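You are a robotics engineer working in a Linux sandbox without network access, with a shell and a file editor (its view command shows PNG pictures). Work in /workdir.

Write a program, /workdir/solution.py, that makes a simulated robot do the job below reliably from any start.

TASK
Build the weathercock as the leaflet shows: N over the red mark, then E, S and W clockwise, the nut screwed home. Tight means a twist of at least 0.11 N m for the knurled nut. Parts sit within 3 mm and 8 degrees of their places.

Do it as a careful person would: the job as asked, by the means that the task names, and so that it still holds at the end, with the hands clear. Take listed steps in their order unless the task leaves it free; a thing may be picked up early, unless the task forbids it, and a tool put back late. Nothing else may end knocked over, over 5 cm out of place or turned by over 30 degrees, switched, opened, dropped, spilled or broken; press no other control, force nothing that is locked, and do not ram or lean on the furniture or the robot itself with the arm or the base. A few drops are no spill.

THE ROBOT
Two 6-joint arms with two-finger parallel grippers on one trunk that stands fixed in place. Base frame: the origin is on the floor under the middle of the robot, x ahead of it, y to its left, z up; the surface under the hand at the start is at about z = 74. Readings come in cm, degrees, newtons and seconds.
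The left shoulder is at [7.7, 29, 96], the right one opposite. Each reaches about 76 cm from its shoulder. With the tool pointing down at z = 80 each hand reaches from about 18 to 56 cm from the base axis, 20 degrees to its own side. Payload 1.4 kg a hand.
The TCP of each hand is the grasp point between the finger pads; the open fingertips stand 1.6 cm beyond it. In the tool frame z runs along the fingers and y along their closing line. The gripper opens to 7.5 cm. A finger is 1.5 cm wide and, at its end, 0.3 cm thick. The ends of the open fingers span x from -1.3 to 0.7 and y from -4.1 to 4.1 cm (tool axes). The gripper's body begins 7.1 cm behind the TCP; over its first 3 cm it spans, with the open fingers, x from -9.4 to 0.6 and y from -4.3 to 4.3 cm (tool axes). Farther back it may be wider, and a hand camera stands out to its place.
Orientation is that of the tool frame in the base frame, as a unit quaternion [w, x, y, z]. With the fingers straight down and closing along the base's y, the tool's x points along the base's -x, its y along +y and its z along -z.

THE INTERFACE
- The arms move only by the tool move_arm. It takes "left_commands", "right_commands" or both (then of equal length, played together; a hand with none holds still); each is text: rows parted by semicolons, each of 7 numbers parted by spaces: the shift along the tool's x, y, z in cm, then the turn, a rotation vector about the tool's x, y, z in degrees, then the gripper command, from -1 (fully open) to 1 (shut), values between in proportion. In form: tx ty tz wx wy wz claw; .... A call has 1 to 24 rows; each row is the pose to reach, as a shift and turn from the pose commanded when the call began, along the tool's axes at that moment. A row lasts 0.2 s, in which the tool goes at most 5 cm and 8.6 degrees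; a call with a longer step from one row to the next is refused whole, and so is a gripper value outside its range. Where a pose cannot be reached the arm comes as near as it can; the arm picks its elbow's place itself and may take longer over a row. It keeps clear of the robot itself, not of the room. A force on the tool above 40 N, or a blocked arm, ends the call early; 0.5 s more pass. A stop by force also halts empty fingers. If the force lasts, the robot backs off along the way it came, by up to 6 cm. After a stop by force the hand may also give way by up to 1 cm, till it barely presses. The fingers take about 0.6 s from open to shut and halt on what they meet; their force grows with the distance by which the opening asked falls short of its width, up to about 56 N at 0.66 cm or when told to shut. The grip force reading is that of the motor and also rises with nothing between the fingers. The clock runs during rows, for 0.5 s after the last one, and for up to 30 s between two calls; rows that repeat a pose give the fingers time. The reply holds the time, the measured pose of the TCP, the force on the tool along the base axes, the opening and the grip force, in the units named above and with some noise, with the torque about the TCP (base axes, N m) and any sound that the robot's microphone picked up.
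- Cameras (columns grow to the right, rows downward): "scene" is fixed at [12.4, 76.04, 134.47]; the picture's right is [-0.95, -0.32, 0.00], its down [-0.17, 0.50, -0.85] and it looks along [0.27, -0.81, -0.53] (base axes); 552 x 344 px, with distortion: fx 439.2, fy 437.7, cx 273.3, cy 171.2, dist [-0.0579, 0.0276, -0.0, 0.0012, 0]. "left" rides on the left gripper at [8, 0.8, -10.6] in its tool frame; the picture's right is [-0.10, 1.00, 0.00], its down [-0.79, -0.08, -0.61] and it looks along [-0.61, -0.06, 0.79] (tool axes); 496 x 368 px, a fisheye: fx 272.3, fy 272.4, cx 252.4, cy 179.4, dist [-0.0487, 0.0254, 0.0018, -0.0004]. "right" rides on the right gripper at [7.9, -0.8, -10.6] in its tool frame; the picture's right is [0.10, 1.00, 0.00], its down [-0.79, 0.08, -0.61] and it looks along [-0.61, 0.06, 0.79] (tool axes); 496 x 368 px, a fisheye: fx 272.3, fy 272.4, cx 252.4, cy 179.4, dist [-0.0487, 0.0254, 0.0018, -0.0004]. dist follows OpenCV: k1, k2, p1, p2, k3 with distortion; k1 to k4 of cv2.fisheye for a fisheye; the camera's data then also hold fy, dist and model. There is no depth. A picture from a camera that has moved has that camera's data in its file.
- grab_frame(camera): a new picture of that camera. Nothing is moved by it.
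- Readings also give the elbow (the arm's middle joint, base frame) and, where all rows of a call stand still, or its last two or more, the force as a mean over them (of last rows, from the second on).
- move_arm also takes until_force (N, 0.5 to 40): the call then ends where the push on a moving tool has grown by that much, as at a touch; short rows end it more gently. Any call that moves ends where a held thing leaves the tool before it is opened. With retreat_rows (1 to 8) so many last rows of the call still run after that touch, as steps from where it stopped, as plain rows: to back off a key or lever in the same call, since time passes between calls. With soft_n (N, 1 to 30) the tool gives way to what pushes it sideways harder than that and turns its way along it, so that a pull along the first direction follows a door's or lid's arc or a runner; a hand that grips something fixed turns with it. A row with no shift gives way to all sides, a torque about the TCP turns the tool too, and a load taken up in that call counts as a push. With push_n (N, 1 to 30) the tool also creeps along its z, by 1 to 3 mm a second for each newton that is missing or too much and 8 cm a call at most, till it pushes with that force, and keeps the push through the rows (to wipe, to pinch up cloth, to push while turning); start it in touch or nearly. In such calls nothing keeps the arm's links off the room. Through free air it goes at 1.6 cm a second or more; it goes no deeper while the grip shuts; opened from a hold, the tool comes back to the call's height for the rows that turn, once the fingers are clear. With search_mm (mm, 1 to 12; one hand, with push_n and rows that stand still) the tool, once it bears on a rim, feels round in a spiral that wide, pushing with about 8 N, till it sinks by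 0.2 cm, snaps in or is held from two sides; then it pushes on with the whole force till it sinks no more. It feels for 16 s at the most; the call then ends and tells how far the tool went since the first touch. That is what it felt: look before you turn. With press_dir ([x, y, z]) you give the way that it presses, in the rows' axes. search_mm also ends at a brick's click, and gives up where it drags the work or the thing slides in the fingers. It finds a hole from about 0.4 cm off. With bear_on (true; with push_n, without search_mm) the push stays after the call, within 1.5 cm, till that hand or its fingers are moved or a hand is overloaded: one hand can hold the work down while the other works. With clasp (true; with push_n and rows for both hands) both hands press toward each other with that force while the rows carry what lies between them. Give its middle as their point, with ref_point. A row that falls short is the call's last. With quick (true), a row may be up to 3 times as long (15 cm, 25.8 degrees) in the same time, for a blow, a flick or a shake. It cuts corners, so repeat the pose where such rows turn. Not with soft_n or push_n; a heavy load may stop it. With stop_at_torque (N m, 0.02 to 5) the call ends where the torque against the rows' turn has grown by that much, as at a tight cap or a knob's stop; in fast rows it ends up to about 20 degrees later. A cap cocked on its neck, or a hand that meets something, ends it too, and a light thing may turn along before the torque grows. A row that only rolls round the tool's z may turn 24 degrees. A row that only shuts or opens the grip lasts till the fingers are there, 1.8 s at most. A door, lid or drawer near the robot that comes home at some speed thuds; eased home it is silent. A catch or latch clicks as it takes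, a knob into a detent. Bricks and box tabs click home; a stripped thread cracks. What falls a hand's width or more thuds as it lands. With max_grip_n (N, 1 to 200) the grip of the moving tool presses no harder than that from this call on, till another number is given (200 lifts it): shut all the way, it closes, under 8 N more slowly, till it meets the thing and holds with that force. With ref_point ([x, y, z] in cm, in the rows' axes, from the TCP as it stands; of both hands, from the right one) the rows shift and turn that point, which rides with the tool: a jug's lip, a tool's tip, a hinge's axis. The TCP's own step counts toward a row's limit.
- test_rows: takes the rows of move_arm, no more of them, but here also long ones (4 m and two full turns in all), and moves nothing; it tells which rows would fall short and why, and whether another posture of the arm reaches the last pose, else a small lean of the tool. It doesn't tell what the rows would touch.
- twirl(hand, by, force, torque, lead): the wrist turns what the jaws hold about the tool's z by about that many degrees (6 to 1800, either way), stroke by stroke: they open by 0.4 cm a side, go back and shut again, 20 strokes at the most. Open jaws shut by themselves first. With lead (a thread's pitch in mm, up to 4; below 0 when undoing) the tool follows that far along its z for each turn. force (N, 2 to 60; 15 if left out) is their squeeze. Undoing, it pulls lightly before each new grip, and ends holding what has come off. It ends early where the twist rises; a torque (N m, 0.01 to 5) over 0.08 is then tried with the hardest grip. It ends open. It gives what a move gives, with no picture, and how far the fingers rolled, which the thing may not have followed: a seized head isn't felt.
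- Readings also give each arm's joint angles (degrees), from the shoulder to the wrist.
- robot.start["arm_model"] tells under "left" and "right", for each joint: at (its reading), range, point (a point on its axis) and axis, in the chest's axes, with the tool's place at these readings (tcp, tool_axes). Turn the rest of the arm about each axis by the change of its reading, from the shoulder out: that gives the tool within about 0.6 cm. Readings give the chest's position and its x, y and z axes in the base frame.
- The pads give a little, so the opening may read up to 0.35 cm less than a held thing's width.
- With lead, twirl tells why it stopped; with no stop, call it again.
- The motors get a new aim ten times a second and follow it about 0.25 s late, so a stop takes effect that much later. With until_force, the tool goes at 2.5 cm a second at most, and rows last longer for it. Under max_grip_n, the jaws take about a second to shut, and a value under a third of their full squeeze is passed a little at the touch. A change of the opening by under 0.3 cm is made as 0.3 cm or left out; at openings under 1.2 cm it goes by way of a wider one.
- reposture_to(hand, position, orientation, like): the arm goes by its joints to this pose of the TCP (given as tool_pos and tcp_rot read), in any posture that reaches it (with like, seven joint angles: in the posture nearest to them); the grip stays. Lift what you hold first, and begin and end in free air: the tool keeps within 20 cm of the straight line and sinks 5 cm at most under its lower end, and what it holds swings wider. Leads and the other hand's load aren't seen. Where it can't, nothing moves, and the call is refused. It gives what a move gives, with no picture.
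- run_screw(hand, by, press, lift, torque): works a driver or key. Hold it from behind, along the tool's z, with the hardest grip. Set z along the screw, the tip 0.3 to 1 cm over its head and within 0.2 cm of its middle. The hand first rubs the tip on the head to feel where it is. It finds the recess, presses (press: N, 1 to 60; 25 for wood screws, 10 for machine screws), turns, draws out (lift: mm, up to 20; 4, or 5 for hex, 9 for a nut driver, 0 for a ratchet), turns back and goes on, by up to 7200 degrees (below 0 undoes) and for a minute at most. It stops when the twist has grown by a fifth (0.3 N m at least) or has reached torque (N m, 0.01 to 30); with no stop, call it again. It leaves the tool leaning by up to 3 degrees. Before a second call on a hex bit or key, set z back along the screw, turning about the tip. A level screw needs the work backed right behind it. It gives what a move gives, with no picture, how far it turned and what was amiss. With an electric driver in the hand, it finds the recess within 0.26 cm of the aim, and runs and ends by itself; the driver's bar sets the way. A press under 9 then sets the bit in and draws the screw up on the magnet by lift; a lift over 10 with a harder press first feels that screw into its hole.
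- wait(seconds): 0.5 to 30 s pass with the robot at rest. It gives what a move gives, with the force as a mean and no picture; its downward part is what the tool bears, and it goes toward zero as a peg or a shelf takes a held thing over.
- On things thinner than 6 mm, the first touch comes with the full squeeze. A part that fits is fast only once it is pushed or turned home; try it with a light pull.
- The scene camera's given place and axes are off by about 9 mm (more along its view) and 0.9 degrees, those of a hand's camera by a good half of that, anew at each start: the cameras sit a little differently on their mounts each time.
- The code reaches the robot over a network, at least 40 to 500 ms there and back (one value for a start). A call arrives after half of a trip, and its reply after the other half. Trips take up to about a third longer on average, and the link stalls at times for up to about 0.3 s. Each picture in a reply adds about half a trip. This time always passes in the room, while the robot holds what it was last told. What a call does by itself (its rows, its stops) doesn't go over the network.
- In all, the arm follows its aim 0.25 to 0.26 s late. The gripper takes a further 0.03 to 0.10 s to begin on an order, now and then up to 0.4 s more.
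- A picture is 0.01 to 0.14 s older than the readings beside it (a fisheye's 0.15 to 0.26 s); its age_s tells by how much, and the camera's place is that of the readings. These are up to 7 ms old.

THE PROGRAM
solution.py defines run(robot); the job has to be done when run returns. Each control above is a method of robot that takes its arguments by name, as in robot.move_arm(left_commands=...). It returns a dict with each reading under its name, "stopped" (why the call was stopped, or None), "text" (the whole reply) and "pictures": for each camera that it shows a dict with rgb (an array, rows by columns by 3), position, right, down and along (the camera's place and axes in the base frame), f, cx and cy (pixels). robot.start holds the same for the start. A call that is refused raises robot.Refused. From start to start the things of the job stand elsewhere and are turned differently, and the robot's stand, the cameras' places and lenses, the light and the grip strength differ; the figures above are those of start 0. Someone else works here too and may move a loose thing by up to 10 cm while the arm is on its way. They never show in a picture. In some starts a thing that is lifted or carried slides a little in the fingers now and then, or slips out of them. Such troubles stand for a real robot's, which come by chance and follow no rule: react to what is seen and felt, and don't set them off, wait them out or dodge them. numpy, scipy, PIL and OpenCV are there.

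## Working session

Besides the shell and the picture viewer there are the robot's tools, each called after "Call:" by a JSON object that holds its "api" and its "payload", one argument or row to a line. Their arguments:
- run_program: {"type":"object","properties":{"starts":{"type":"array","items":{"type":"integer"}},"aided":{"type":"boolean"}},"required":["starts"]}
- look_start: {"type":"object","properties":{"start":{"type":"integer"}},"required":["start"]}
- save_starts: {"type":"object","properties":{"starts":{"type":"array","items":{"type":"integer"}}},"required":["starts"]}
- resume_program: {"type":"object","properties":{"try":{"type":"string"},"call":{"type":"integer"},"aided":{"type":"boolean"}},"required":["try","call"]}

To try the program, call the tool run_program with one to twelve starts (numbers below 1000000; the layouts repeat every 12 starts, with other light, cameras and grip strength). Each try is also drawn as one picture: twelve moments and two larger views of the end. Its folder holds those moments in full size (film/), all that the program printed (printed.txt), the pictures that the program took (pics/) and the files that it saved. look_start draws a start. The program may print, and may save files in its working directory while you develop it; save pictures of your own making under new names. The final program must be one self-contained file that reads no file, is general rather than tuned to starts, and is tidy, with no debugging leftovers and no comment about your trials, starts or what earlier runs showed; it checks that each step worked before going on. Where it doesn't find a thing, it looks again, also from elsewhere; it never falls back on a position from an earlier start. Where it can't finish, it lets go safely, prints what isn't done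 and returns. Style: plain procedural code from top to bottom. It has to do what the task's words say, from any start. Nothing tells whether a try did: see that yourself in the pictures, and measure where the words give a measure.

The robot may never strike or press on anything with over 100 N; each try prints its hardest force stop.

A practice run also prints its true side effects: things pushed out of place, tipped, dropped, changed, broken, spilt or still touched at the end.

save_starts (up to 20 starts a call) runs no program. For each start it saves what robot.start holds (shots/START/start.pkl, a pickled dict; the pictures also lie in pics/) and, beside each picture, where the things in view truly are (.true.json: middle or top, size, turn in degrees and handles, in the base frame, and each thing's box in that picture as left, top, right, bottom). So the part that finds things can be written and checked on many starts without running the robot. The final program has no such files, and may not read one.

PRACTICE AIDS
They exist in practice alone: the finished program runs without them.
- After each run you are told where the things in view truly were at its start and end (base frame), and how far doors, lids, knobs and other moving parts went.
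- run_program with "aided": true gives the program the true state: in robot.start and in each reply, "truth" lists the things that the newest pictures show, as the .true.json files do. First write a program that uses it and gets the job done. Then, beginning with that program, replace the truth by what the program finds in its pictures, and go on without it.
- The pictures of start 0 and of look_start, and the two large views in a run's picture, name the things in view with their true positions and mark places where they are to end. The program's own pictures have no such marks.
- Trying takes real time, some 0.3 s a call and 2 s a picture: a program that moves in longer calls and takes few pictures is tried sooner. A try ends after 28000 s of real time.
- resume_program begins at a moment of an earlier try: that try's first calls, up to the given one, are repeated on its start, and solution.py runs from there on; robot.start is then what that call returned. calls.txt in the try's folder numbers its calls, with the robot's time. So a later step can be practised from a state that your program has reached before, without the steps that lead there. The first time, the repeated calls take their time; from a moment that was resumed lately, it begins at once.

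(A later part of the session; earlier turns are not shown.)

Call:
{"api": "run_program", "payload": {
  "starts": [0,1,2,3,4,5,6,7,8,9],
  "aided": true
}}

```text
start 0: the program ran to its end; ended at 287 s after 144 calls; force stops 0; side effects: none; picture: runs/029_start0/film.png
truly, at the start (base frame, cm): large copper ball middle [54.5, 34.2, 76.3], turned -177.0 degrees; compass hub middle [29.0, -3.4, 75.5], turned -35.0 degrees; north arm middle [60.9, 13.8, 74.6], turned 27.0 degrees; east arm middle [44.9, 14.4, 74.6], turned -1.0 degrees; south arm middle [34.9, 16.6, 74.6], turned -29.0 degrees; west arm middle [43.0, -3.2, 74.6], turned -67.0 degrees; small copper ball middle [47.5, -29.6, 75.6], turned 73.0 degrees; bearing ring middle [55.6, -23.0, 74.4], turned -138.0 degrees; wind arrow middle [27.9, -21.9, 75.2], turned 45.0 degrees; copper cockerel middle [64.9, -26.6, 79.1], turned -64.0 degrees; knurled nut middle [59.1, -15.2, 74.6], turned -43.0 degrees; weathercock foot middle [54.0, -4.0, 83.8], turned -90.0 degrees
truly, at the end (base frame, cm): large copper ball middle [54.5, 34.2, 76.3], turned -177.0 degrees; compass hub middle [29.0, -3.4, 75.5], turned -35.0 degrees; north arm middle [60.9, 13.8, 74.6], turned 27.0 degrees; east arm middle [44.9, 14.4, 74.6], turned -1.0 degrees; south arm middle [34.9, 16.6, 74.6], turned -29.0 degrees; west arm middle [43.0, -3.2, 74.6], turned -67.0 degrees; small copper ball middle [47.5, -29.6, 75.6], turned 73.0 degrees; bearing ring middle [55.6, -23.0, 74.4], turned -138.0 degrees; wind arrow middle [27.9, -21.9, 75.2], turned 45.0 degrees; copper cockerel middle [64.9, -26.6, 79.1], turned -64.0 degrees; knurled nut middle [59.1, -15.2, 74.6], turned -43.0 degrees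; weathercock foot middle [54.0, -4.0, 83.8], turned -90.0 degrees

start 1: the program ran to its end; ended at 253 s after 143 calls; force stops 0; side effects: none; picture: runs/029_start1/film.png
truly, at the start (base frame, cm): large copper ball middle [33.4, 11.6, 76.3], turned 89.0 degrees; compass hub middle [55.3, 16.6, 75.5], turned -95.0 degrees; north arm middle [37.7, 23.0, 74.6], turned 87.0 degrees; east arm middle [64.0, 27.4, 74.6], turned -94.0 degrees; south arm middle [68.9, 37.8, 74.6], turned -120.0 degrees; west arm middle [57.7, 47.1, 74.6], turned -67.0 degrees; small copper ball middle [33.6, 1.7, 75.6], turned 136.0 degrees; bearing ring middle [44.6, -37.9, 74.4], turned 1.0 degrees; wind arrow middle [30.6, -18.8, 75.2], turned -57.0 degrees; copper cockerel middle [60.2, -30.6, 79.1], turned 125.0 degrees; knurled nut middle [41.8, -8.1, 74.6], turned 168.0 degrees; weathercock foot middle [54.0, 1.0, 83.8], turned -90.0 degrees
truly, at the end (base frame, cm): large copper ball middle [33.4, 11.6, 76.3], turned 89.0 degrees; compass hub middle [55.3, 16.6, 75.5], turned -95.0 degrees; north arm middle [37.7, 23.0, 74.6], turned 87.0 degrees; east arm middle [64.0, 27.4, 74.6], turned -94.0 degrees; south arm middle [68.9, 37.8, 74.6], turned -120.0 degrees; west arm middle [57.7, 47.1, 74.6], turned -67.0 degrees; small copper ball middle [33.6, 1.7, 75.6], turned 136.0 degrees; bearing ring middle [44.6, -37.9, 74.4], turned 1.0 degrees; wind arrow middle [30.6, -18.8, 75.2], turned -57.0 degrees; copper cockerel middle [60.2, -30.6, 79.1], turned 125.0 degrees; knurled nut middle [41.8, -8.1, 74.6], turned 168.0 degrees

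start 2: the program ran to its end; ended at 261 s after 146 calls; force stops 0; side effects: none; picture: runs/029_start2/film.png
truly, at the start (base frame, cm): large copper ball middle [38.5, 17.9, 76.3], turned -5.0 degrees; compass hub middle [50.5, 45.9, 75.5], turned 4.0 degrees; north arm middle [31.4, 24.7, 74.6], turned -6.0 degrees; east arm middle [64.3, 29.5, 74.6], turned 99.0 degrees; south arm middle [55.8, 18.5, 74.6], turned 159.0 degrees; west arm middle [39.1, 1.8, 74.6], turned 146.0 degrees; small copper ball middle [52.8, -27.5, 75.6], turned -2.0 degrees; bearing ring middle [50.5, -19.4, 74.4], turned 98.0 degrees; wind arrow middle [51.4, -41.5, 75.2], turned 17.0 degrees; copper cockerel middle [34.9, -22.8, 79.1], turned -160.0 degrees; knurled nut middle [60.4, -16.8, 74.6], turned -79.0 degrees; weathercock foot middle [54.0, 1.0, 83.8], turned -90.0 degrees
truly, at the end (base frame, cm): large copper ball middle [38.5, 17.9, 76.3], turned -5.0 degrees; compass hub middle [50.5, 45.9, 75.5], turned 4.0 degrees; north arm middle [31.4, 24.7, 74.6], turned -6.0 degrees; east arm middle [64.3, 29.5, 74.6], turned 99.0 degrees; south arm middle [55.8, 18.5, 74.6], turned 159.0 degrees; west arm middle [39.1, 1.8, 74.6], turned 146.0 degrees; small copper ball middle [52.8, -27.5, 75.6], turned -2.0 degrees; bearing ring middle [50.5, -19.4, 74.4], turned 98.0 degrees; wind arrow middle [51.4, -41.5, 75.2], turned 17.0 degrees; copper cockerel middle [34.9, -22.8, 79.1], turned -160.0 degrees; knurled nut middle [60.4, -16.8, 74.6], turned -79.0 degrees

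start 3: the program ran to its end; ended at 237 s after 142 calls; force stops 0; side effects: none; picture: runs/029_start3/film.png
truly, at the start (base frame, cm): large copper ball middle [43.3, 18.2, 76.3], turned 172.0 degrees; compass hub middle [56.5, 22.2, 75.5], turned 148.0 degrees; north arm middle [70.4, 10.9, 74.6], turned 42.0 degrees; east arm middle [34.5, 33.9, 74.6], turned 129.0 degrees; south arm middle [64.3, 35.7, 74.6], turned 106.0 degrees; west arm middle [33.0, 10.2, 74.6], turned -12.0 degrees; small copper ball middle [33.0, -10.5, 75.6], turned 78.0 degrees; bearing ring middle [43.0, -40.8, 74.4], turned -53.0 degrees; wind arrow middle [47.2, -20.5, 75.2], turned 50.0 degrees; copper cockerel middle [63.1, -15.0, 79.1], turned -156.0 degrees; knurled nut middle [38.1, -1.5, 74.6], turned -34.0 degrees
truly, at the end (base frame, cm): large copper ball middle [43.3, 18.2, 76.3], turned 172.0 degrees; compass hub middle [56.5, 22.2, 75.5], turned 148.0 degrees; north arm middle [70.4, 10.9, 74.6], turned 42.0 degrees; east arm middle [34.5, 33.9, 74.6], turned 129.0 degrees; south arm middle [64.3, 35.7, 74.6], turned 106.0 degrees; west arm middle [33.0, 10.2, 74.6], turned -12.0 degrees; small copper ball middle [33.0, -10.5, 75.6], turned 78.0 degrees; bearing ring middle [43.0, -40.8, 74.4], turned -53.0 degrees; wind arrow middle [47.2, -20.5, 75.2], turned 50.0 degrees; copper cockerel middle [63.1, -15.0, 79.1], turned -156.0 degrees; knurled nut middle [38.1, -1.5, 74.6], turned -34.0 degrees

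start 4: the program ran to its end; ended at 254 s after 149 calls; force stops 0; side effects: none; picture: runs/029_start4/film.png
truly, at the start (base frame, cm): large copper ball middle [32.9, 15.4, 76.3], turned -123.0 degrees; compass hub middle [61.1, 11.1, 75.5], turned 81.0 degrees; north arm middle [48.9, 13.4, 74.6], turned 84.0 degrees; east arm middle [69.8, 33.5, 74.6], turned -124.0 degrees; south arm middle [34.6, 5.3, 74.6], turned 134.0 degrees; west arm middle [52.2, 32.9, 75.7], turned 28.0 degrees; small copper ball middle [38.0, -46.0, 75.6], turned -51.0 degrees; bearing ring middle [49.0, -28.8, 74.4], turned 64.0 degrees; wind arrow middle [37.4, -18.3, 75.2], turned -157.0 degrees; copper cockerel middle [70.6, -35.2, 79.1], turned -83.0 degrees; knurled nut middle [54.4, -16.8, 74.6], turned -105.0 degrees; weathercock foot middle [54.0, -4.0, 83.8], turned -90.0 degrees
truly, at the end (base frame, cm): large copper ball middle [32.9, 15.4, 76.3], turned -123.0 degrees; compass hub middle [61.1, 11.1, 75.5], turned 81.0 degrees; north arm middle [48.9, 13.4, 74.6], turned 84.0 degrees; east arm middle [69.8, 33.5, 74.6], turned -124.0 degrees; south arm middle [34.6, 5.3, 74.6], turned 134.0 degrees; west arm middle [52.2, 32.9, 75.7], turned 28.0 degrees; small copper ball middle [38.0, -46.0, 75.6], turned -51.0 degrees; bearing ring middle [49.0, -28.8, 74.4], turned 64.0 degrees; wind arrow middle [37.4, -18.3, 75.2], turned -157.0 degrees; copper cockerel middle [70.6, -35.2, 79.1], turned -83.0 degrees; knurled nut middle [54.4, -16.8, 74.6], turned -105.0 degrees

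start 5: the program ran to its end; ended at 243 s after 146 calls; force stops 0; side effects: none; picture: runs/029_start5/film.png
truly, at the start (base frame, cm): large copper ball middle [35.7, 14.5, 76.3], turned 57.0 degrees; compass hub middle [44.2, 33.2, 75.5], turned 142.0 degrees; north arm middle [43.1, 47.5, 74.6], turned -69.0 degrees; east arm middle [69.2, 32.5, 74.6], turned 175.0 degrees; south arm middle [75.1, 42.6, 74.6], turned -157.0 degrees; west arm middle [59.1, 31.3, 74.6], turned 71.0 degrees; small copper ball middle [35.8, 3.5, 75.6], turned -87.0 degrees; bearing ring middle [49.5, 0.5, 74.4], turned 151.0 degrees; wind arrow middle [48.1, -24.2, 75.2], turned -161.0 degrees; copper cockerel middle [62.5, -1.7, 79.1], turned -129.0 degrees; knurled nut middle [43.9, -3.0, 74.6], turned 65.0 degrees; weathercock foot middle [59.0, 16.0, 83.8], turned -90.0 degrees
truly, at the end (base frame, cm): large copper ball middle [35.7, 14.5, 76.3], turned 57.0 degrees; compass hub middle [44.2, 33.2, 75.5], turned 142.0 degrees; north arm middle [43.1, 47.5, 74.6], turned -69.0 degrees; east arm middle [69.2, 32.5, 74.6], turned 175.0 degrees; south arm middle [75.1, 42.6, 74.6], turned -157.0 degrees; west arm middle [59.1, 31.3, 74.6], turned 71.0 degrees; small copper ball middle [35.8, 3.5, 75.6], turned -87.0 degrees; bearing ring middle [49.5, 0.5, 74.4], turned 151.0 degrees; wind arrow middle [48.1, -24.2, 75.2], turned -161.0 degrees; copper cockerel middle [62.5, -1.7, 79.1], turned -129.0 degrees; knurled nut middle [43.9, -3.0, 74.6], turned 65.0 degrees

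start 6: the program ran to its end; ended at 272 s after 148 calls; force stops 0; side effects: none; picture: runs/029_start6/film.png
truly, at the start (base frame, cm): large copper ball middle [30.5, 38.9, 76.3], turned -57.0 degrees; compass hub middle [50.3, 26.8, 75.5], turned -154.0 degrees; north arm middle [58.5, 46.1, 74.6], turned -177.0 degrees; east arm middle [63.9, 29.1, 74.6], turned -109.0 degrees; south arm middle [34.8, 12.1, 74.6], turned -111.0 degrees; west arm middle [32.8, 26.6, 74.6], turned 128.0 degrees; small copper ball middle [55.2, -5.9, 75.6], turned 27.0 degrees; bearing ring middle [66.0, 9.4, 74.4], turned 74.0 degrees; wind arrow middle [27.8, -14.5, 75.2], turned 101.0 degrees; copper cockerel middle [47.5, -19.3, 79.1], turned 68.0 degrees; knurled nut middle [45.5, -1.7, 74.6], turned -153.0 degrees; weathercock foot middle [54.0, 11.0, 83.8], turned -90.0 degrees
truly, at the end (base frame, cm): large copper ball middle [30.5, 38.9, 76.3], turned -57.0 degrees; compass hub middle [50.3, 26.8, 75.5], turned -154.0 degrees; north arm middle [58.5, 46.1, 74.6], turned -177.0 degrees; east arm middle [63.9, 29.1, 74.6], turned -109.0 degrees; south arm middle [34.8, 12.1, 74.6], turned -111.0 degrees; west arm middle [32.8, 26.6, 74.6], turned 128.0 degrees; small copper ball middle [55.2, -5.9, 75.6], turned 27.0 degrees; bearing ring middle [66.0, 9.4, 74.4], turned 74.0 degrees; wind arrow middle [27.8, -14.5, 75.2], turned 101.0 degrees; copper cockerel middle [47.5, -19.3, 79.1], turned 68.0 degrees; knurled nut middle [45.5, -1.7, 74.6], turned -153.0 degrees; weathercock foot middle [54.0, 11.0, 83.8], turned -90.0 degrees

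start 7: the program ran to its end; ended at 128 s after 75 calls; force stops 0; side effects: none; picture: runs/029_start7/film.png
truly, at the start (base frame, cm): large copper ball middle [46.0, 16.6, 76.3], turned -11.0 degrees; compass hub middle [35.1, -4.5, 75.5], turned 60.0 degrees; north arm middle [65.8, 33.9, 74.6], turned 69.0 degrees; east arm middle [31.5, 28.8, 74.6], turned -51.0 degrees; south arm middle [36.1, 10.0, 74.6], turned 124.0 degrees; west arm middle [56.1, 17.5, 74.6], turned 46.0 degrees; small copper ball middle [45.0, -32.5, 75.6], turned 42.0 degrees; bearing ring middle [46.3, -25.7, 74.4], turned 45.0 degrees; wind arrow middle [38.1, -16.1, 75.2], turned 2.0 degrees; copper cockerel middle [66.6, -18.9, 79.1], turned 100.0 degrees; knurled nut middle [53.3, -34.0, 74.6], turned -119.0 degrees
truly, at the end (base frame, cm): large copper ball middle [46.0, 16.6, 76.3], turned -11.0 degrees; compass hub middle [35.1, -4.5, 75.5], turned 60.0 degrees; north arm middle [65.8, 33.9, 74.6], turned 69.0 degrees; east arm middle [31.5, 28.8, 74.6], turned -51.0 degrees; south arm middle [36.1, 10.0, 74.6], turned 124.0 degrees; west arm middle [56.1, 17.5, 74.6], turned 46.0 degrees; small copper ball middle [45.0, -32.5, 75.6], turned 42.0 degrees; bearing ring middle [46.3, -25.7, 74.4], turned 45.0 degrees; wind arrow middle [38.1, -16.1, 75.2], turned 2.0 degrees; copper cockerel middle [66.6, -18.9, 79.1], turned 100.0 degrees; knurled nut middle [53.3, -34.0, 74.6], turned -119.0 degrees
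skip

start 8: the program ran to its end; ended at 274 s after 151 calls; force stops 0; side effects: none; picture: runs/029_start8/film.png
truly, at the start (base frame, cm): large copper ball middle [45.9, 24.7, 76.3], turned -114.0 degrees; compass hub middle [56.7, 20.4, 75.5], turned -30.0 degrees; north arm middle [35.4, 19.4, 74.6], turned -138.0 degrees; east arm middle [66.4, 21.5, 74.6], turned 91.0 degrees; south arm middle [39.2, 40.9, 74.6], turned -34.0 degrees; west arm middle [42.4, 9.3, 74.6], turned -179.0 degrees; small copper ball middle [45.8, -30.3, 75.6], turned -20.0 degrees; bearing ring middle [45.9, -17.2, 74.4], turned 144.0 degrees; wind arrow middle [27.3, -25.6, 75.2], turned -44.0 degrees; copper cockerel middle [70.8, -28.6, 79.1], turned -125.0 degrees; knurled nut middle [60.1, -13.0, 74.6], turned 95.0 degrees; weathercock foot middle [54.0, 1.0, 83.8], turned -90.0 degrees
truly, at the end (base frame, cm): large copper ball middle [45.9, 24.7, 76.3], turned -114.0 degrees; compass hub middle [56.7, 20.4, 75.5], turned -30.0 degrees; north arm middle [35.4, 19.4, 74.6], turned -138.0 degrees; east arm middle [66.4, 21.5, 74.6], turned 91.0 degrees; south arm middle [39.2, 40.9, 74.6], turned -34.0 degrees; west arm middle [42.4, 9.3, 74.6], turned -179.0 degrees; small copper ball middle [45.8, -30.3, 75.6], turned -20.0 degrees; bearing ring middle [45.9, -17.2, 74.4], turned 144.0 degrees; wind arrow middle [27.3, -25.6, 75.2], turned -44.0 degrees; copper cockerel middle [70.8, -28.6, 79.1], turned -125.0 degrees; knurled nut middle [60.1, -13.0, 74.6], turned 95.0 degrees

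start 9: the program ran to its end; ended at 278 s after 156 calls; force stops 0; side effects: none; picture: runs/029_start9/film.png
truly, at the start (base frame, cm): large copper ball middle [37.5, 12.6, 76.3], turned 127.0 degrees; compass hub middle [66.4, 31.8, 75.5], turned 6.0 degrees; north arm middle [37.3, 45.2, 74.6], turned -2.0 degrees; east arm middle [70.7, 52.7, 74.6], turned -40.0 degrees; south arm middle [35.9, 26.8, 74.6], turned -105.0 degrees; west arm middle [52.9, 26.3, 74.6], turned 145.0 degrees; small copper ball middle [45.1, -25.6, 75.6], turned -161.0 degrees; bearing ring middle [55.3, -9.5, 74.4], turned -80.0 degrees; wind arrow middle [48.6, -1.6, 75.2], turned 12.0 degrees; copper cockerel middle [34.5, -22.9, 79.1], turned -26.0 degrees; knurled nut middle [65.7, 0.8, 74.6], turned 85.0 degrees; weathercock foot middle [54.0, 11.0, 83.8], turned -90.0 degrees
truly, at the end (base frame, cm): large copper ball middle [37.5, 12.6, 76.3], turned 127.0 degrees; compass hub middle [66.4, 31.8, 75.5], turned 6.0 degrees; north arm middle [37.3, 45.2, 74.6], turned -2.0 degrees; east arm middle [70.7, 52.7, 74.6], turned -40.0 degrees; south arm middle [35.9, 26.8, 74.6], turned -105.0 degrees; west arm middle [52.9, 26.3, 74.6], turned 145.0 degrees; small copper ball middle [45.1, -25.6, 75.6], turned -161.0 degrees; bearing ring middle [55.3, -9.5, 74.4], turned -80.0 degrees; wind arrow middle [48.6, -1.6, 75.2], turned 12.0 degrees; copper cockerel middle [34.5, -22.9, 79.1], turned -26.0 degrees; knurled nut middle [65.7, 0.8, 74.6], turned 85.0 degrees; weathercock foot middle [54.0, 11.0, 83.8], turned -90.0 degrees
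```

```bash
cd /workdir && ls && wc -l src/*.py && cat build.sh
```

```text
__pycache__
a.txt
all0.pkl
b.txt
build.sh
d_a.py
d_cal.py
d_full.py
dbg.py
design.py
dev_base.py
dev_cal.py
e2.py
e3.py
e4.py
e5.py
e6.py
explore_lib.py
fit3.pkl
fitk.py
fitk2.py
fitk3.py
kin.py
lag.py
layouts.py
lib.py
mk.sh
mont.py
pics
plot.py
poses0.pkl
rect.py
runs
sfm.py
sfm2.py
sheet.py
shots
solution.py
src
start0
t1.py
t10.py
t11.py
t12.py
t13.py
t14.py
t15.py
t16.py
t17.py
t18.py
t19.py
t2.py
t20.py
t21.py
t22.py
t23.py
t24.py
t25.py
t26.py
t3.py
t4.py
t5.py
t6.py
t7.py
t8.py
t9.py
t_cal.py
t_cal2.py
t_cal3.py
t_fit.py
t_sheet.py
tune.py
v
  190 src/a_geometry.py
  175 src/b_motion.py
   71 src/c_camera.py
  169 src/d_shapes.py
  201 src/f_fitting.py
  111 src/g_paths.py
  218 src/h_calibration.py
  197 src/i_finding.py
  209 src/j_planning.py
   37 src/k_looking.py
  201 src/l_handling.py
   92 src/m_nut.py
  138 src/n_main.py
 2009 total
#!/bin/bash
# ./build.sh            -> final program (lines ending in "# DBG" dropped);  ./build.sh tail.py -> program with a dev tail
cd /workdir
if [ -z "$1" ]; then cat src/*.py | grep -v '# DBG$' > solution.py; else cat src/*.py dev_base.py "$@" > solution.py; fi
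cat src/*.py > lib.py
python3 -m py_compile solution.py
```

```bash
cd /workdir && cat src/a_geometry.py src/b_motion.py src/c_camera.py
```

```text
"""Builds the weathercock with two arms that calibrate themselves from their hand cameras.

Lengths are in cm and angles in degrees. A pose is a 4 x 4 matrix in the base frame.
"""
import itertools
import math

import cv2
import numpy as np
from scipy import optimize, sparse
from scipy.spatial import ConvexHull
from scipy.spatial.transform import Rotation

TABLE = 74.0
HANDS = ("left", "right")
SIDE = {"left": 1, "right": -1}
OTHER = {"left": "right", "right": "left"}


class Failed(Exception):
    """A step did not work; the text says which and why."""


# ---------------------------------------------------------------- poses

def shift(x=0.0, y=0.0, z=0.0):
    pose = np.eye(4)
    pose[:3, 3] = x, y, z
    return pose


def turn(axis, angle):
    """A turn about the axis "x", "y" or "z"."""
    i, j = {"x": (1, 2), "y": (2, 0), "z": (0, 1)}[axis]
    c, s = math.cos(math.radians(angle)), math.sin(math.radians(angle))
    pose = np.eye(4)
    pose[i, i], pose[i, j], pose[j, i], pose[j, j] = c, -s, s, c
    return pose


def twist(step):
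    """The pose of a shift (three numbers) and a rotation vector (three more)."""
    pose = shift(*step[:3])
    pose[:3, :3] = cv2.Rodrigues(np.radians(np.array(step[3:], float)))[0]
    return pose


def untwist(pose):
    return np.r_[pose[:3, 3], Rotation.from_matrix(pose[:3, :3]).as_rotvec(degrees=True)]


def inverse(pose):
    return np.linalg.inv(pose)


def carry(pose, points):
    return np.asarray(points, float) @ pose[:3, :3].T + pose[:3, 3]


def about(point, move):
    """The move, given in base axes, made about a point."""
    return shift(*point) @ move @ shift(*-np.asarray(point, float))


def length(vectors):
    return np.linalg.norm(vectors, axis=-1)


def unit(vectors):
    return vectors / (length(vectors)[..., None] + 1e-12)


def wrap(angle, period=360.0):
    return (angle + period / 2) % period - period / 2


def heading(vector):
    return math.degrees(math.atan2(vector[1], vector[0]))


def angle_between(a, b):
    return math.degrees(math.acos(np.clip(unit(np.asarray(a, float)) @ unit(np.asarray(b, float)), -1, 1)))


def gap_between(a, b):
    """How far two poses are apart: distance and angle."""
    step = untwist(inverse(a) @ b)
    return length(step[:3]), length(step[3:])


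def tool_pose(point, azimuth, tilt, roll=0.0):
    """The tool at a point, its fingers leaning by tilt from straight down toward the azimuth."""
    return shift(*point) @ turn("z", azimuth) @ turn("y", 180 - tilt) @ turn("z", roll)


# ---------------------------------------------------------------- the arms' kinematics

LOW = np.array([-148.0, -88, 2, -88, 2, -118])
HIGH = np.array([173.0, 118, 175, 88, 178, 118])
UPPER_ARM, FOREARM = 26.4, math.hypot(6, 24.5)
STRAIGHT = math.degrees(math.atan2(6, 24.5))
WRIST_TO_TOOL = shift(4.4, 0, 16.63)
LINK_MASS = np.array([1.4, 1.0, 0.45, 0.4, 0.7])
FLEX = np.array([0, 0.03, 0.07, 0.35, 0.75, 0])
SLACK = np.array([0, 0, 0, 0.12, 0, 0])
arms = {hand: {"stand": np.eye(4), "offset": np.zeros(6), "flex": FLEX.copy(), "slack": SLACK.copy(),
               "load": 0.0} for hand in HANDS}


def chain(hand, q):
    """The frames of the six joints and of the tool."""
    s = SIDE[hand]
    frames = [shift(6, 30 * s, 96) @ turn("z", -s * q[0])]
    frames.append(frames[-1] @ shift(2, 0, 0) @ turn("y", q[1]))
    frames.append(frames[-1] @ shift(0, 0, UPPER_ARM) @ turn("y", q[2]))
    frames.append(frames[-1] @ shift(-6, 0, 24.5) @ turn("y", q[3]))
    frames.append(frames[-1] @ shift(0, 0, 7.4) @ turn("x", -s * (q[4] - 90)))
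    frames.append(frames[-1] @ turn("z", -s * q[5]))
    frames.append(frames[-1] @ WRIST_TO_TOOL)
    return np.array(frames)


def joint_axes(hand, frames):
    s = SIDE[hand]
    return frames[np.arange(6), :3, [2, 1, 1, 1, 0, 2]] * np.array([-s, 1, 1, 1, -s, -s])[:, None]


def jacobian(hand, frames, point):
    """Shift of a point on the hand (rows 0 to 2) and its turn (rows 3 to 5) for a degree of each joint."""
    axes = joint_axes(hand, frames)
    return np.vstack([np.radians(np.cross(axes, point - frames[:6, :3, 3])).T, axes.T])


def joints_of(hand, poses):
    """The joint angles that give a tool pose or an array of them; beyond the reach the elbow is stretched."""
    s = SIDE[hand]
    x, y, z = np.moveaxis(poses[..., :3, :] @ np.r_[-WRIST_TO_TOOL[:3, 3], 1] - (6, 30 * s, 96), -1, 0)
    swing = np.arctan2(y, x)
    axes = np.moveaxis((poses[..., 0, :3] + 1j * poses[..., 1, :3]) * np.exp(-1j * swing)[..., None], -1, 0)
    pitch = np.arctan2(axes[2].real, poses[..., 2, 2])
    pitch = pitch + 2 * math.pi * (pitch < -0.5)
    out, up = np.hypot(x, y) - 2 - 7.4 * np.sin(pitch), z - 7.4 * np.cos(pitch)
    bend = np.arccos(np.clip((out ** 2 + up ** 2 - UPPER_ARM ** 2 - FOREARM ** 2) / (2 * UPPER_ARM * FOREARM), -1, 1))
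    shoulder = np.arctan2(out, up) - np.arctan2(FOREARM * np.sin(bend), UPPER_ARM + FOREARM * np.cos(bend))
    elbow = bend + math.radians(STRAIGHT)
    yaw = math.pi / 2 + s * np.arcsin(np.clip(axes[2].imag, -1, 1))
    roll = -s * np.arctan2(axes[0].imag, axes[1].imag)
    return np.degrees(np.stack([-s * swing, shoulder, elbow, pitch - shoulder - elbow, yaw, roll], -1))


def weight_torque(hand, q):
    """The torque of the arm's weight on each joint, in N m."""
    frames = chain(hand, q)
    at = frames[:, :3, 3]
    middles = np.array([(at[1] + at[2]) / 2, (at[2] + at[3]) / 2, (at[3] + at[4]) / 2, at[4],
                        carry(frames[5], [0.5, 0, 7]), at[6]])
    mass = np.triu(np.ones((6, 6)), -1) * np.r_[LINK_MASS, arms[hand]["load"]]
    lever = mass @ middles - mass.sum(1)[:, None] * at[:6]
    axes = joint_axes(hand, frames)
    return 0.0981 * (lever[:, 0] * axes[:, 1] - lever[:, 1] * axes[:, 0])


def sag(hand, q):
    """How far the links hang past the motors under their weight."""
    torque = weight_torque(hand, q)
    return arms[hand]["flex"] * torque + arms[hand]["slack"] * np.tanh(torque / 0.03)


def true_chain(hand, q, play=0.0):
    """The frames of the links where they truly are, at the readings q."""
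    return arms[hand]["stand"] @ chain(hand, q + arms[hand]["offset"] + sag(hand, q) + play)


def rough_readings(hand, poses):
    """The joint readings for true tool poses, leaving out the sag."""
    return joints_of(hand, inverse(arms[hand]["stand"]) @ poses) - arms[hand]["offset"]


def readings_for(hand, pose):
    """The joint readings at which the tool truly has the pose."""
    q = rough_readings(hand, pose)
    return q - sag(hand, q) - arms[hand]["stance"]["play"]


def joint_room(hand, q):
    """Degrees left to the nearest joint's end, to the stretched elbow or to the wrist's dead point."""
    stretch = q[..., 2] + min(0, arms[hand]["offset"][2]) - STRAIGHT - 4
    return np.minimum(np.minimum(q - LOW, HIGH - q).min(-1), np.minimum(stretch / 2, 80 - abs(q[..., 4] - 90)))


# ---------------------------------------------------------------- moving

FRICTION = np.array([(0.29, 0.17, 0.1, 0.31, 0.42, 0.34), (0, 0.085, 0.07, 0.24, 0.4, 0)])
LEAST_STEP = np.array([0.35, 0.5, 0.7, 0.9, 0.9, 0.9])
BACKLASH = 0.16
WIDEST = 7.5
link = {}


def take_stance(hand, play):
    """Notes how the arm stands now; pictures share that note till the arm moves again."""
    arm = arms[hand]
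    arm["stance"] = {"q": arm["q"], "gap": arm["gap"], "play": play, "frames": true_chain(hand, arm["q"], play)}


def read(reply, hand):
    """Takes an arm's readings out of a reply; the tool's position refines the rounded joint angles.

    The first joint has backlash: the arm's swing follows its motor only once that is taken up.
    """
    arm = arms[hand]
    q = np.array(reply[hand + "_joint angles"], float)[[0, 1, 3, 4, 5, 6]]
    frames = chain(hand, q)
    moves = jacobian(hand, frames, frames[6, :3, 3])[:3]
    miss = np.array(reply[hand + "_tool_pos"]) - frames[6, :3, 3]
    q += moves.T @ np.linalg.solve(moves @ moves.T + 0.01 * np.eye(3), miss)
    arm["motor"] = q.copy()
    q[0] = np.clip(arm.get("swing", q[0]), q[0] - BACKLASH, q[0] + BACKLASH)
    arm.update(q=q, swing=q[0], gap=reply[hand + "_finger_gap"], reply=reply)
    take_stance(hand, arm["stance"]["play"] if "stance" in arm else np.zeros(6))


def connect(robot):
    link["robot"] = robot
    for hand, arm in arms.items():
        read(robot.start, hand)
        arm.update(aim=arm["q"].copy(), way=np.zeros(6), bias=np.zeros(6), opening=WIDEST)


def tool(hand):
    """Where the tool truly is."""
    return arms[hand]["stance"]["frames"][6]


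def send(hand, aims, **options):
    """Plays a list of joint aims as rows."""
    arm = arms[hand]
    poses = [chain(hand, arm["aim"])[6]]
    steps = []
    for before, after in zip([arm["aim"]] + aims, aims):
        distance, angle = gap_between(poses[-1], chain(hand, after)[6])
        count = max(1, math.ceil(max(distance / 4.2, angle / 7.5)))
        for k in range(1, count + 1):
            steps.append(before + (after - before) * k / count)
            poses.append(chain(hand, steps[-1])[6])
    claw = 1 - 2 * arm["opening"] / WIDEST
    for first in range(0, len(steps), 24):
        rows = [np.r_[untwist(inverse(poses[first]) @ pose), claw] for pose in poses[first + 1:first + 25]]
        text = "; ".join(" ".join("%.4f" % value for value in row) for row in rows)
        reply = link["robot"].move_arm(**{hand + "_commands": text}, **options)
        read(reply, hand)
        arm["aim"] = steps[first + len(rows) - 1]
        if reply["stopped"] or any("out of reach" in key for key in reply):
            arm.update(aim=arm["motor"].copy(), way=np.zeros(6))
            raise Failed("the %s arm did not get there (%s)" % (hand, reply["stopped"] or "out of reach"))


def friction(hand, q):
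    """How far a joint's aim has to lead before it moves; that grows with the weight on it."""
    return FRICTION[0] + FRICTION[1] * abs(weight_torque(hand, q))


def follow(hand, path, **options):
    """Runs through joint readings, each joint's aim leading by its friction in the way that it goes."""
    arm = arms[hand]
    here, way, aims = arm["q"].copy(), arm["way"].copy(), []
    for q in path:
        moving = abs(q - here) > 0.025
        way = np.where(moving, np.sign(q - here), way)
        if not aims and (way != arm["way"]).any():
            aims.append(here + arm["bias"] + 0.8 * friction(hand, here) * way)
        if moving[0] and way[0] * (here[0] - arm["swing"]) < 0:
            arm["swing"] = here[0]
        here = np.where(moving, q, here)
        aims.append(q + arm["bias"] + friction(hand, q) * way)
    aims = [np.clip(aim, LOW + 0.3, HIGH - 0.3) for aim in aims]
    for aim in aims:
        aim[2] = max(aim[2], STRAIGHT + 3)
    arm["way"] = way
    send(hand, aims + aims[-1:], **options)


def learn_bias(hand, share=1.0):
    """In free air, what the joints lag beyond their friction is a bias of the motors."""
    arm = arms[hand]
    arm["bias"] += share * (arm["aim"] - arm["q"] - friction(hand, arm["q"]) * arm["way"] - arm["bias"])


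def eased(count):
    """Shares of a move that starts and ends gently."""
    return (1 - np.cos(math.pi * np.arange(1, count + 1) / count)) / 2


def between(start, end, share):
    return start @ twist(untwist(inverse(start) @ end) * share)


def glide(hand, pose, speed=6.0, **options):
    """Moves the tool to a pose in a straight line, at about so many cm a second."""
    distance, angle = gap_between(tool(hand), pose)
    count = 1 + math.ceil(5 * max(distance, angle / 4) / speed)
    follow(hand, [readings_for(hand, between(tool(hand), pose, share)) for share in eased(count)], **options)


def grip(hand, opening, force=200):
    """Opens or shuts the fingers, pressing with so many newtons at most; gives their gap."""
    arm = arms[hand]
    arm["opening"] = opening
    send(hand, [arm["aim"]] * 3, max_grip_n=force)
    return arm["gap"]


def joint_steps(hand, frames, point, wish, slack, least=0, way=None):
    """Steps of the joints, none shorter than least, that shift and turn a point of the hand about as wished.

    With way, joints that would have to turn back are avoided.
    """
    scale = np.repeat(slack, 3)
    moves = jacobian(hand, frames, point) / scale[:, None]
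    risk = np.zeros(6) if way is None else (0.14 * length(moves.T)) ** 2
    trials = [(signs, *optimize.nnls(moves * signs, wish / scale - moves @ (signs * least)))
              for signs in np.array(list(itertools.product((-1, 1), repeat=6)))]
    signs, more, _ = min(trials, key=lambda trial: trial[2] ** 2 + risk @ (trial[0] != way))
    return signs, least + more


def miss_of(pose, goal):
    """The shift and the turn, in base axes, that take a pose to the goal."""
    return np.r_[goal[:3, 3] - pose[:3, 3], untwist(goal @ inverse(pose))[3:]]


def nudge(hand, point, move):
    """Shifts and turns a point of the hand a little, by one step of the motors' aims."""
    arm = arms[hand]
    way, steps = joint_steps(hand, arm["stance"]["frames"], point, move, (0.02, 0.4), way=arm["way"])
    aim = arm["aim"] + way * (steps + 0.8 * friction(hand, arm["q"]) * abs(way - arm["way"]))
    arm["way"] = way
    send(hand, [np.clip(aim, LOW + 0.3, HIGH - 0.3)] * 2)


def settle(hand, pose, within):
    """Creeps up on a pose in free air."""
    for _ in range(6):
        miss = miss_of(tool(hand), pose)
        if length(miss[:3]) < within and length(miss[3:]) < 1.5:
            break
        nudge(hand, tool(hand)[:3, 3], miss)


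def descend(hand, pose, point, heights):
    """Brings a point of the tool straight down to where the pose has it, halting at the heights over that.

    The tool turns a little meanwhile so that every joint keeps moving one way, which makes its lag steady.
    """
    arm = arms[hand]
    way, steps = joint_steps(hand, true_chain(hand, readings_for(hand, pose)), carry(pose, point),
                             -np.eye(6)[2], (0.05, 1.0), LEAST_STEP)
    for height in heights:
        change = readings_for(hand, pose) - height * way * steps - arm["q"]
        change *= (change * way > 0) | (height > 1.5)
        follow(hand, [arm["q"] + change * share for share in np.linspace(0, 1, 4 + int(abs(change).max()))[1:]])
        if height > 0.4:
            learn_bias(hand, 0.5)


# ---------------------------------------------------------------- the hand cameras

def learn_cameras(start):
    """Takes each hand camera's lens and its stated place on the gripper from the first pictures."""
    for hand, arm in arms.items():
        picture = start["pictures"][hand]
        camera, given = shift(*picture["position"]), shift(*start[hand + "_tool_pos"])
        camera[:3, :3] = Rotation.from_matrix(np.c_[picture["right"], picture["down"], picture["along"]]).as_matrix()
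        given[:3, :3] = Rotation.from_quat(np.roll(start[hand + "_tcp_rot"], -1)).as_matrix()
        arm["mount"] = inverse(given) @ camera
        arm["lens"] = {"focus": np.array([picture["f"], picture["fy"]]), "size": picture["rgb"].shape[1::-1],
                       "middle": np.array([picture["cx"], picture["cy"]]), "bend": np.array(picture["dist"])}


def bent(lens, angle):
    k, square = lens["bend"].tolist(), angle * angle
    return 1 + square * (k[0] + square * (k[1] + square * (k[2] + square * k[3])))


def to_pixels(lens, points):
    """Where points, given in the camera's frame, show in its picture."""
    out = np.hypot(points[..., 0], points[..., 1]) + 1e-9
    angle = np.arctan2(out, points[..., 2])
    return lens["middle"] + lens["focus"] * points[..., :2] * (angle * bent(lens, angle) / out)[..., None]


def to_rays(lens, pixels):
    flat = (np.asarray(pixels, float) - lens["middle"]) / lens["focus"]
    out = length(flat) + 1e-9
    angle = out
    for _ in range(6):
        angle = out / bent(lens, angle)
    return np.concatenate([flat * (np.sin(angle) / out)[..., None], np.cos(angle)[..., None]], -1)


def project(view, points):
    return to_pixels(view["lens"], carry(inverse(view["camera"]), points))


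def cast(view, pixels, height=TABLE):
    """Where the rays through pixels meet a level plane."""
    rays = to_rays(view["lens"], pixels) @ view["camera"][:3, :3].T
    eye = view["camera"][:3, 3]
    return eye + rays * ((height - eye[2]) / np.minimum(rays[..., 2], -1e-3))[..., None]


def sample(image, pixels):
    """The image's values at an array of pixels, which has two leading axes."""
    return cv2.remap(image, np.ascontiguousarray(pixels, np.float32), None, cv2.INTER_LINEAR)


def place_view(view):
    """Works out the arms' links and the view's camera from the readings, with the play that the joints had."""
    for hand, stance in view["stances"].items():
        stance["frames"] = true_chain(hand, stance["q"], stance["play"])
    view["camera"] = view["stances"][view["hand"]]["frames"][6] @ arms[view["hand"]]["mount"]


def stances_now():
    return {hand: arm["stance"] for hand, arm in arms.items()}


def look(hand):
    """A new view from the hand's camera."""
    rgb = link["robot"].grab_frame(camera=hand)["pictures"][hand]["rgb"]
    view = {"hand": hand, "rgb": rgb, "image": rgb.astype(np.float32), "lens": arms[hand]["lens"],
            "stances": stances_now()}
    place_view(view)
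    return view
```

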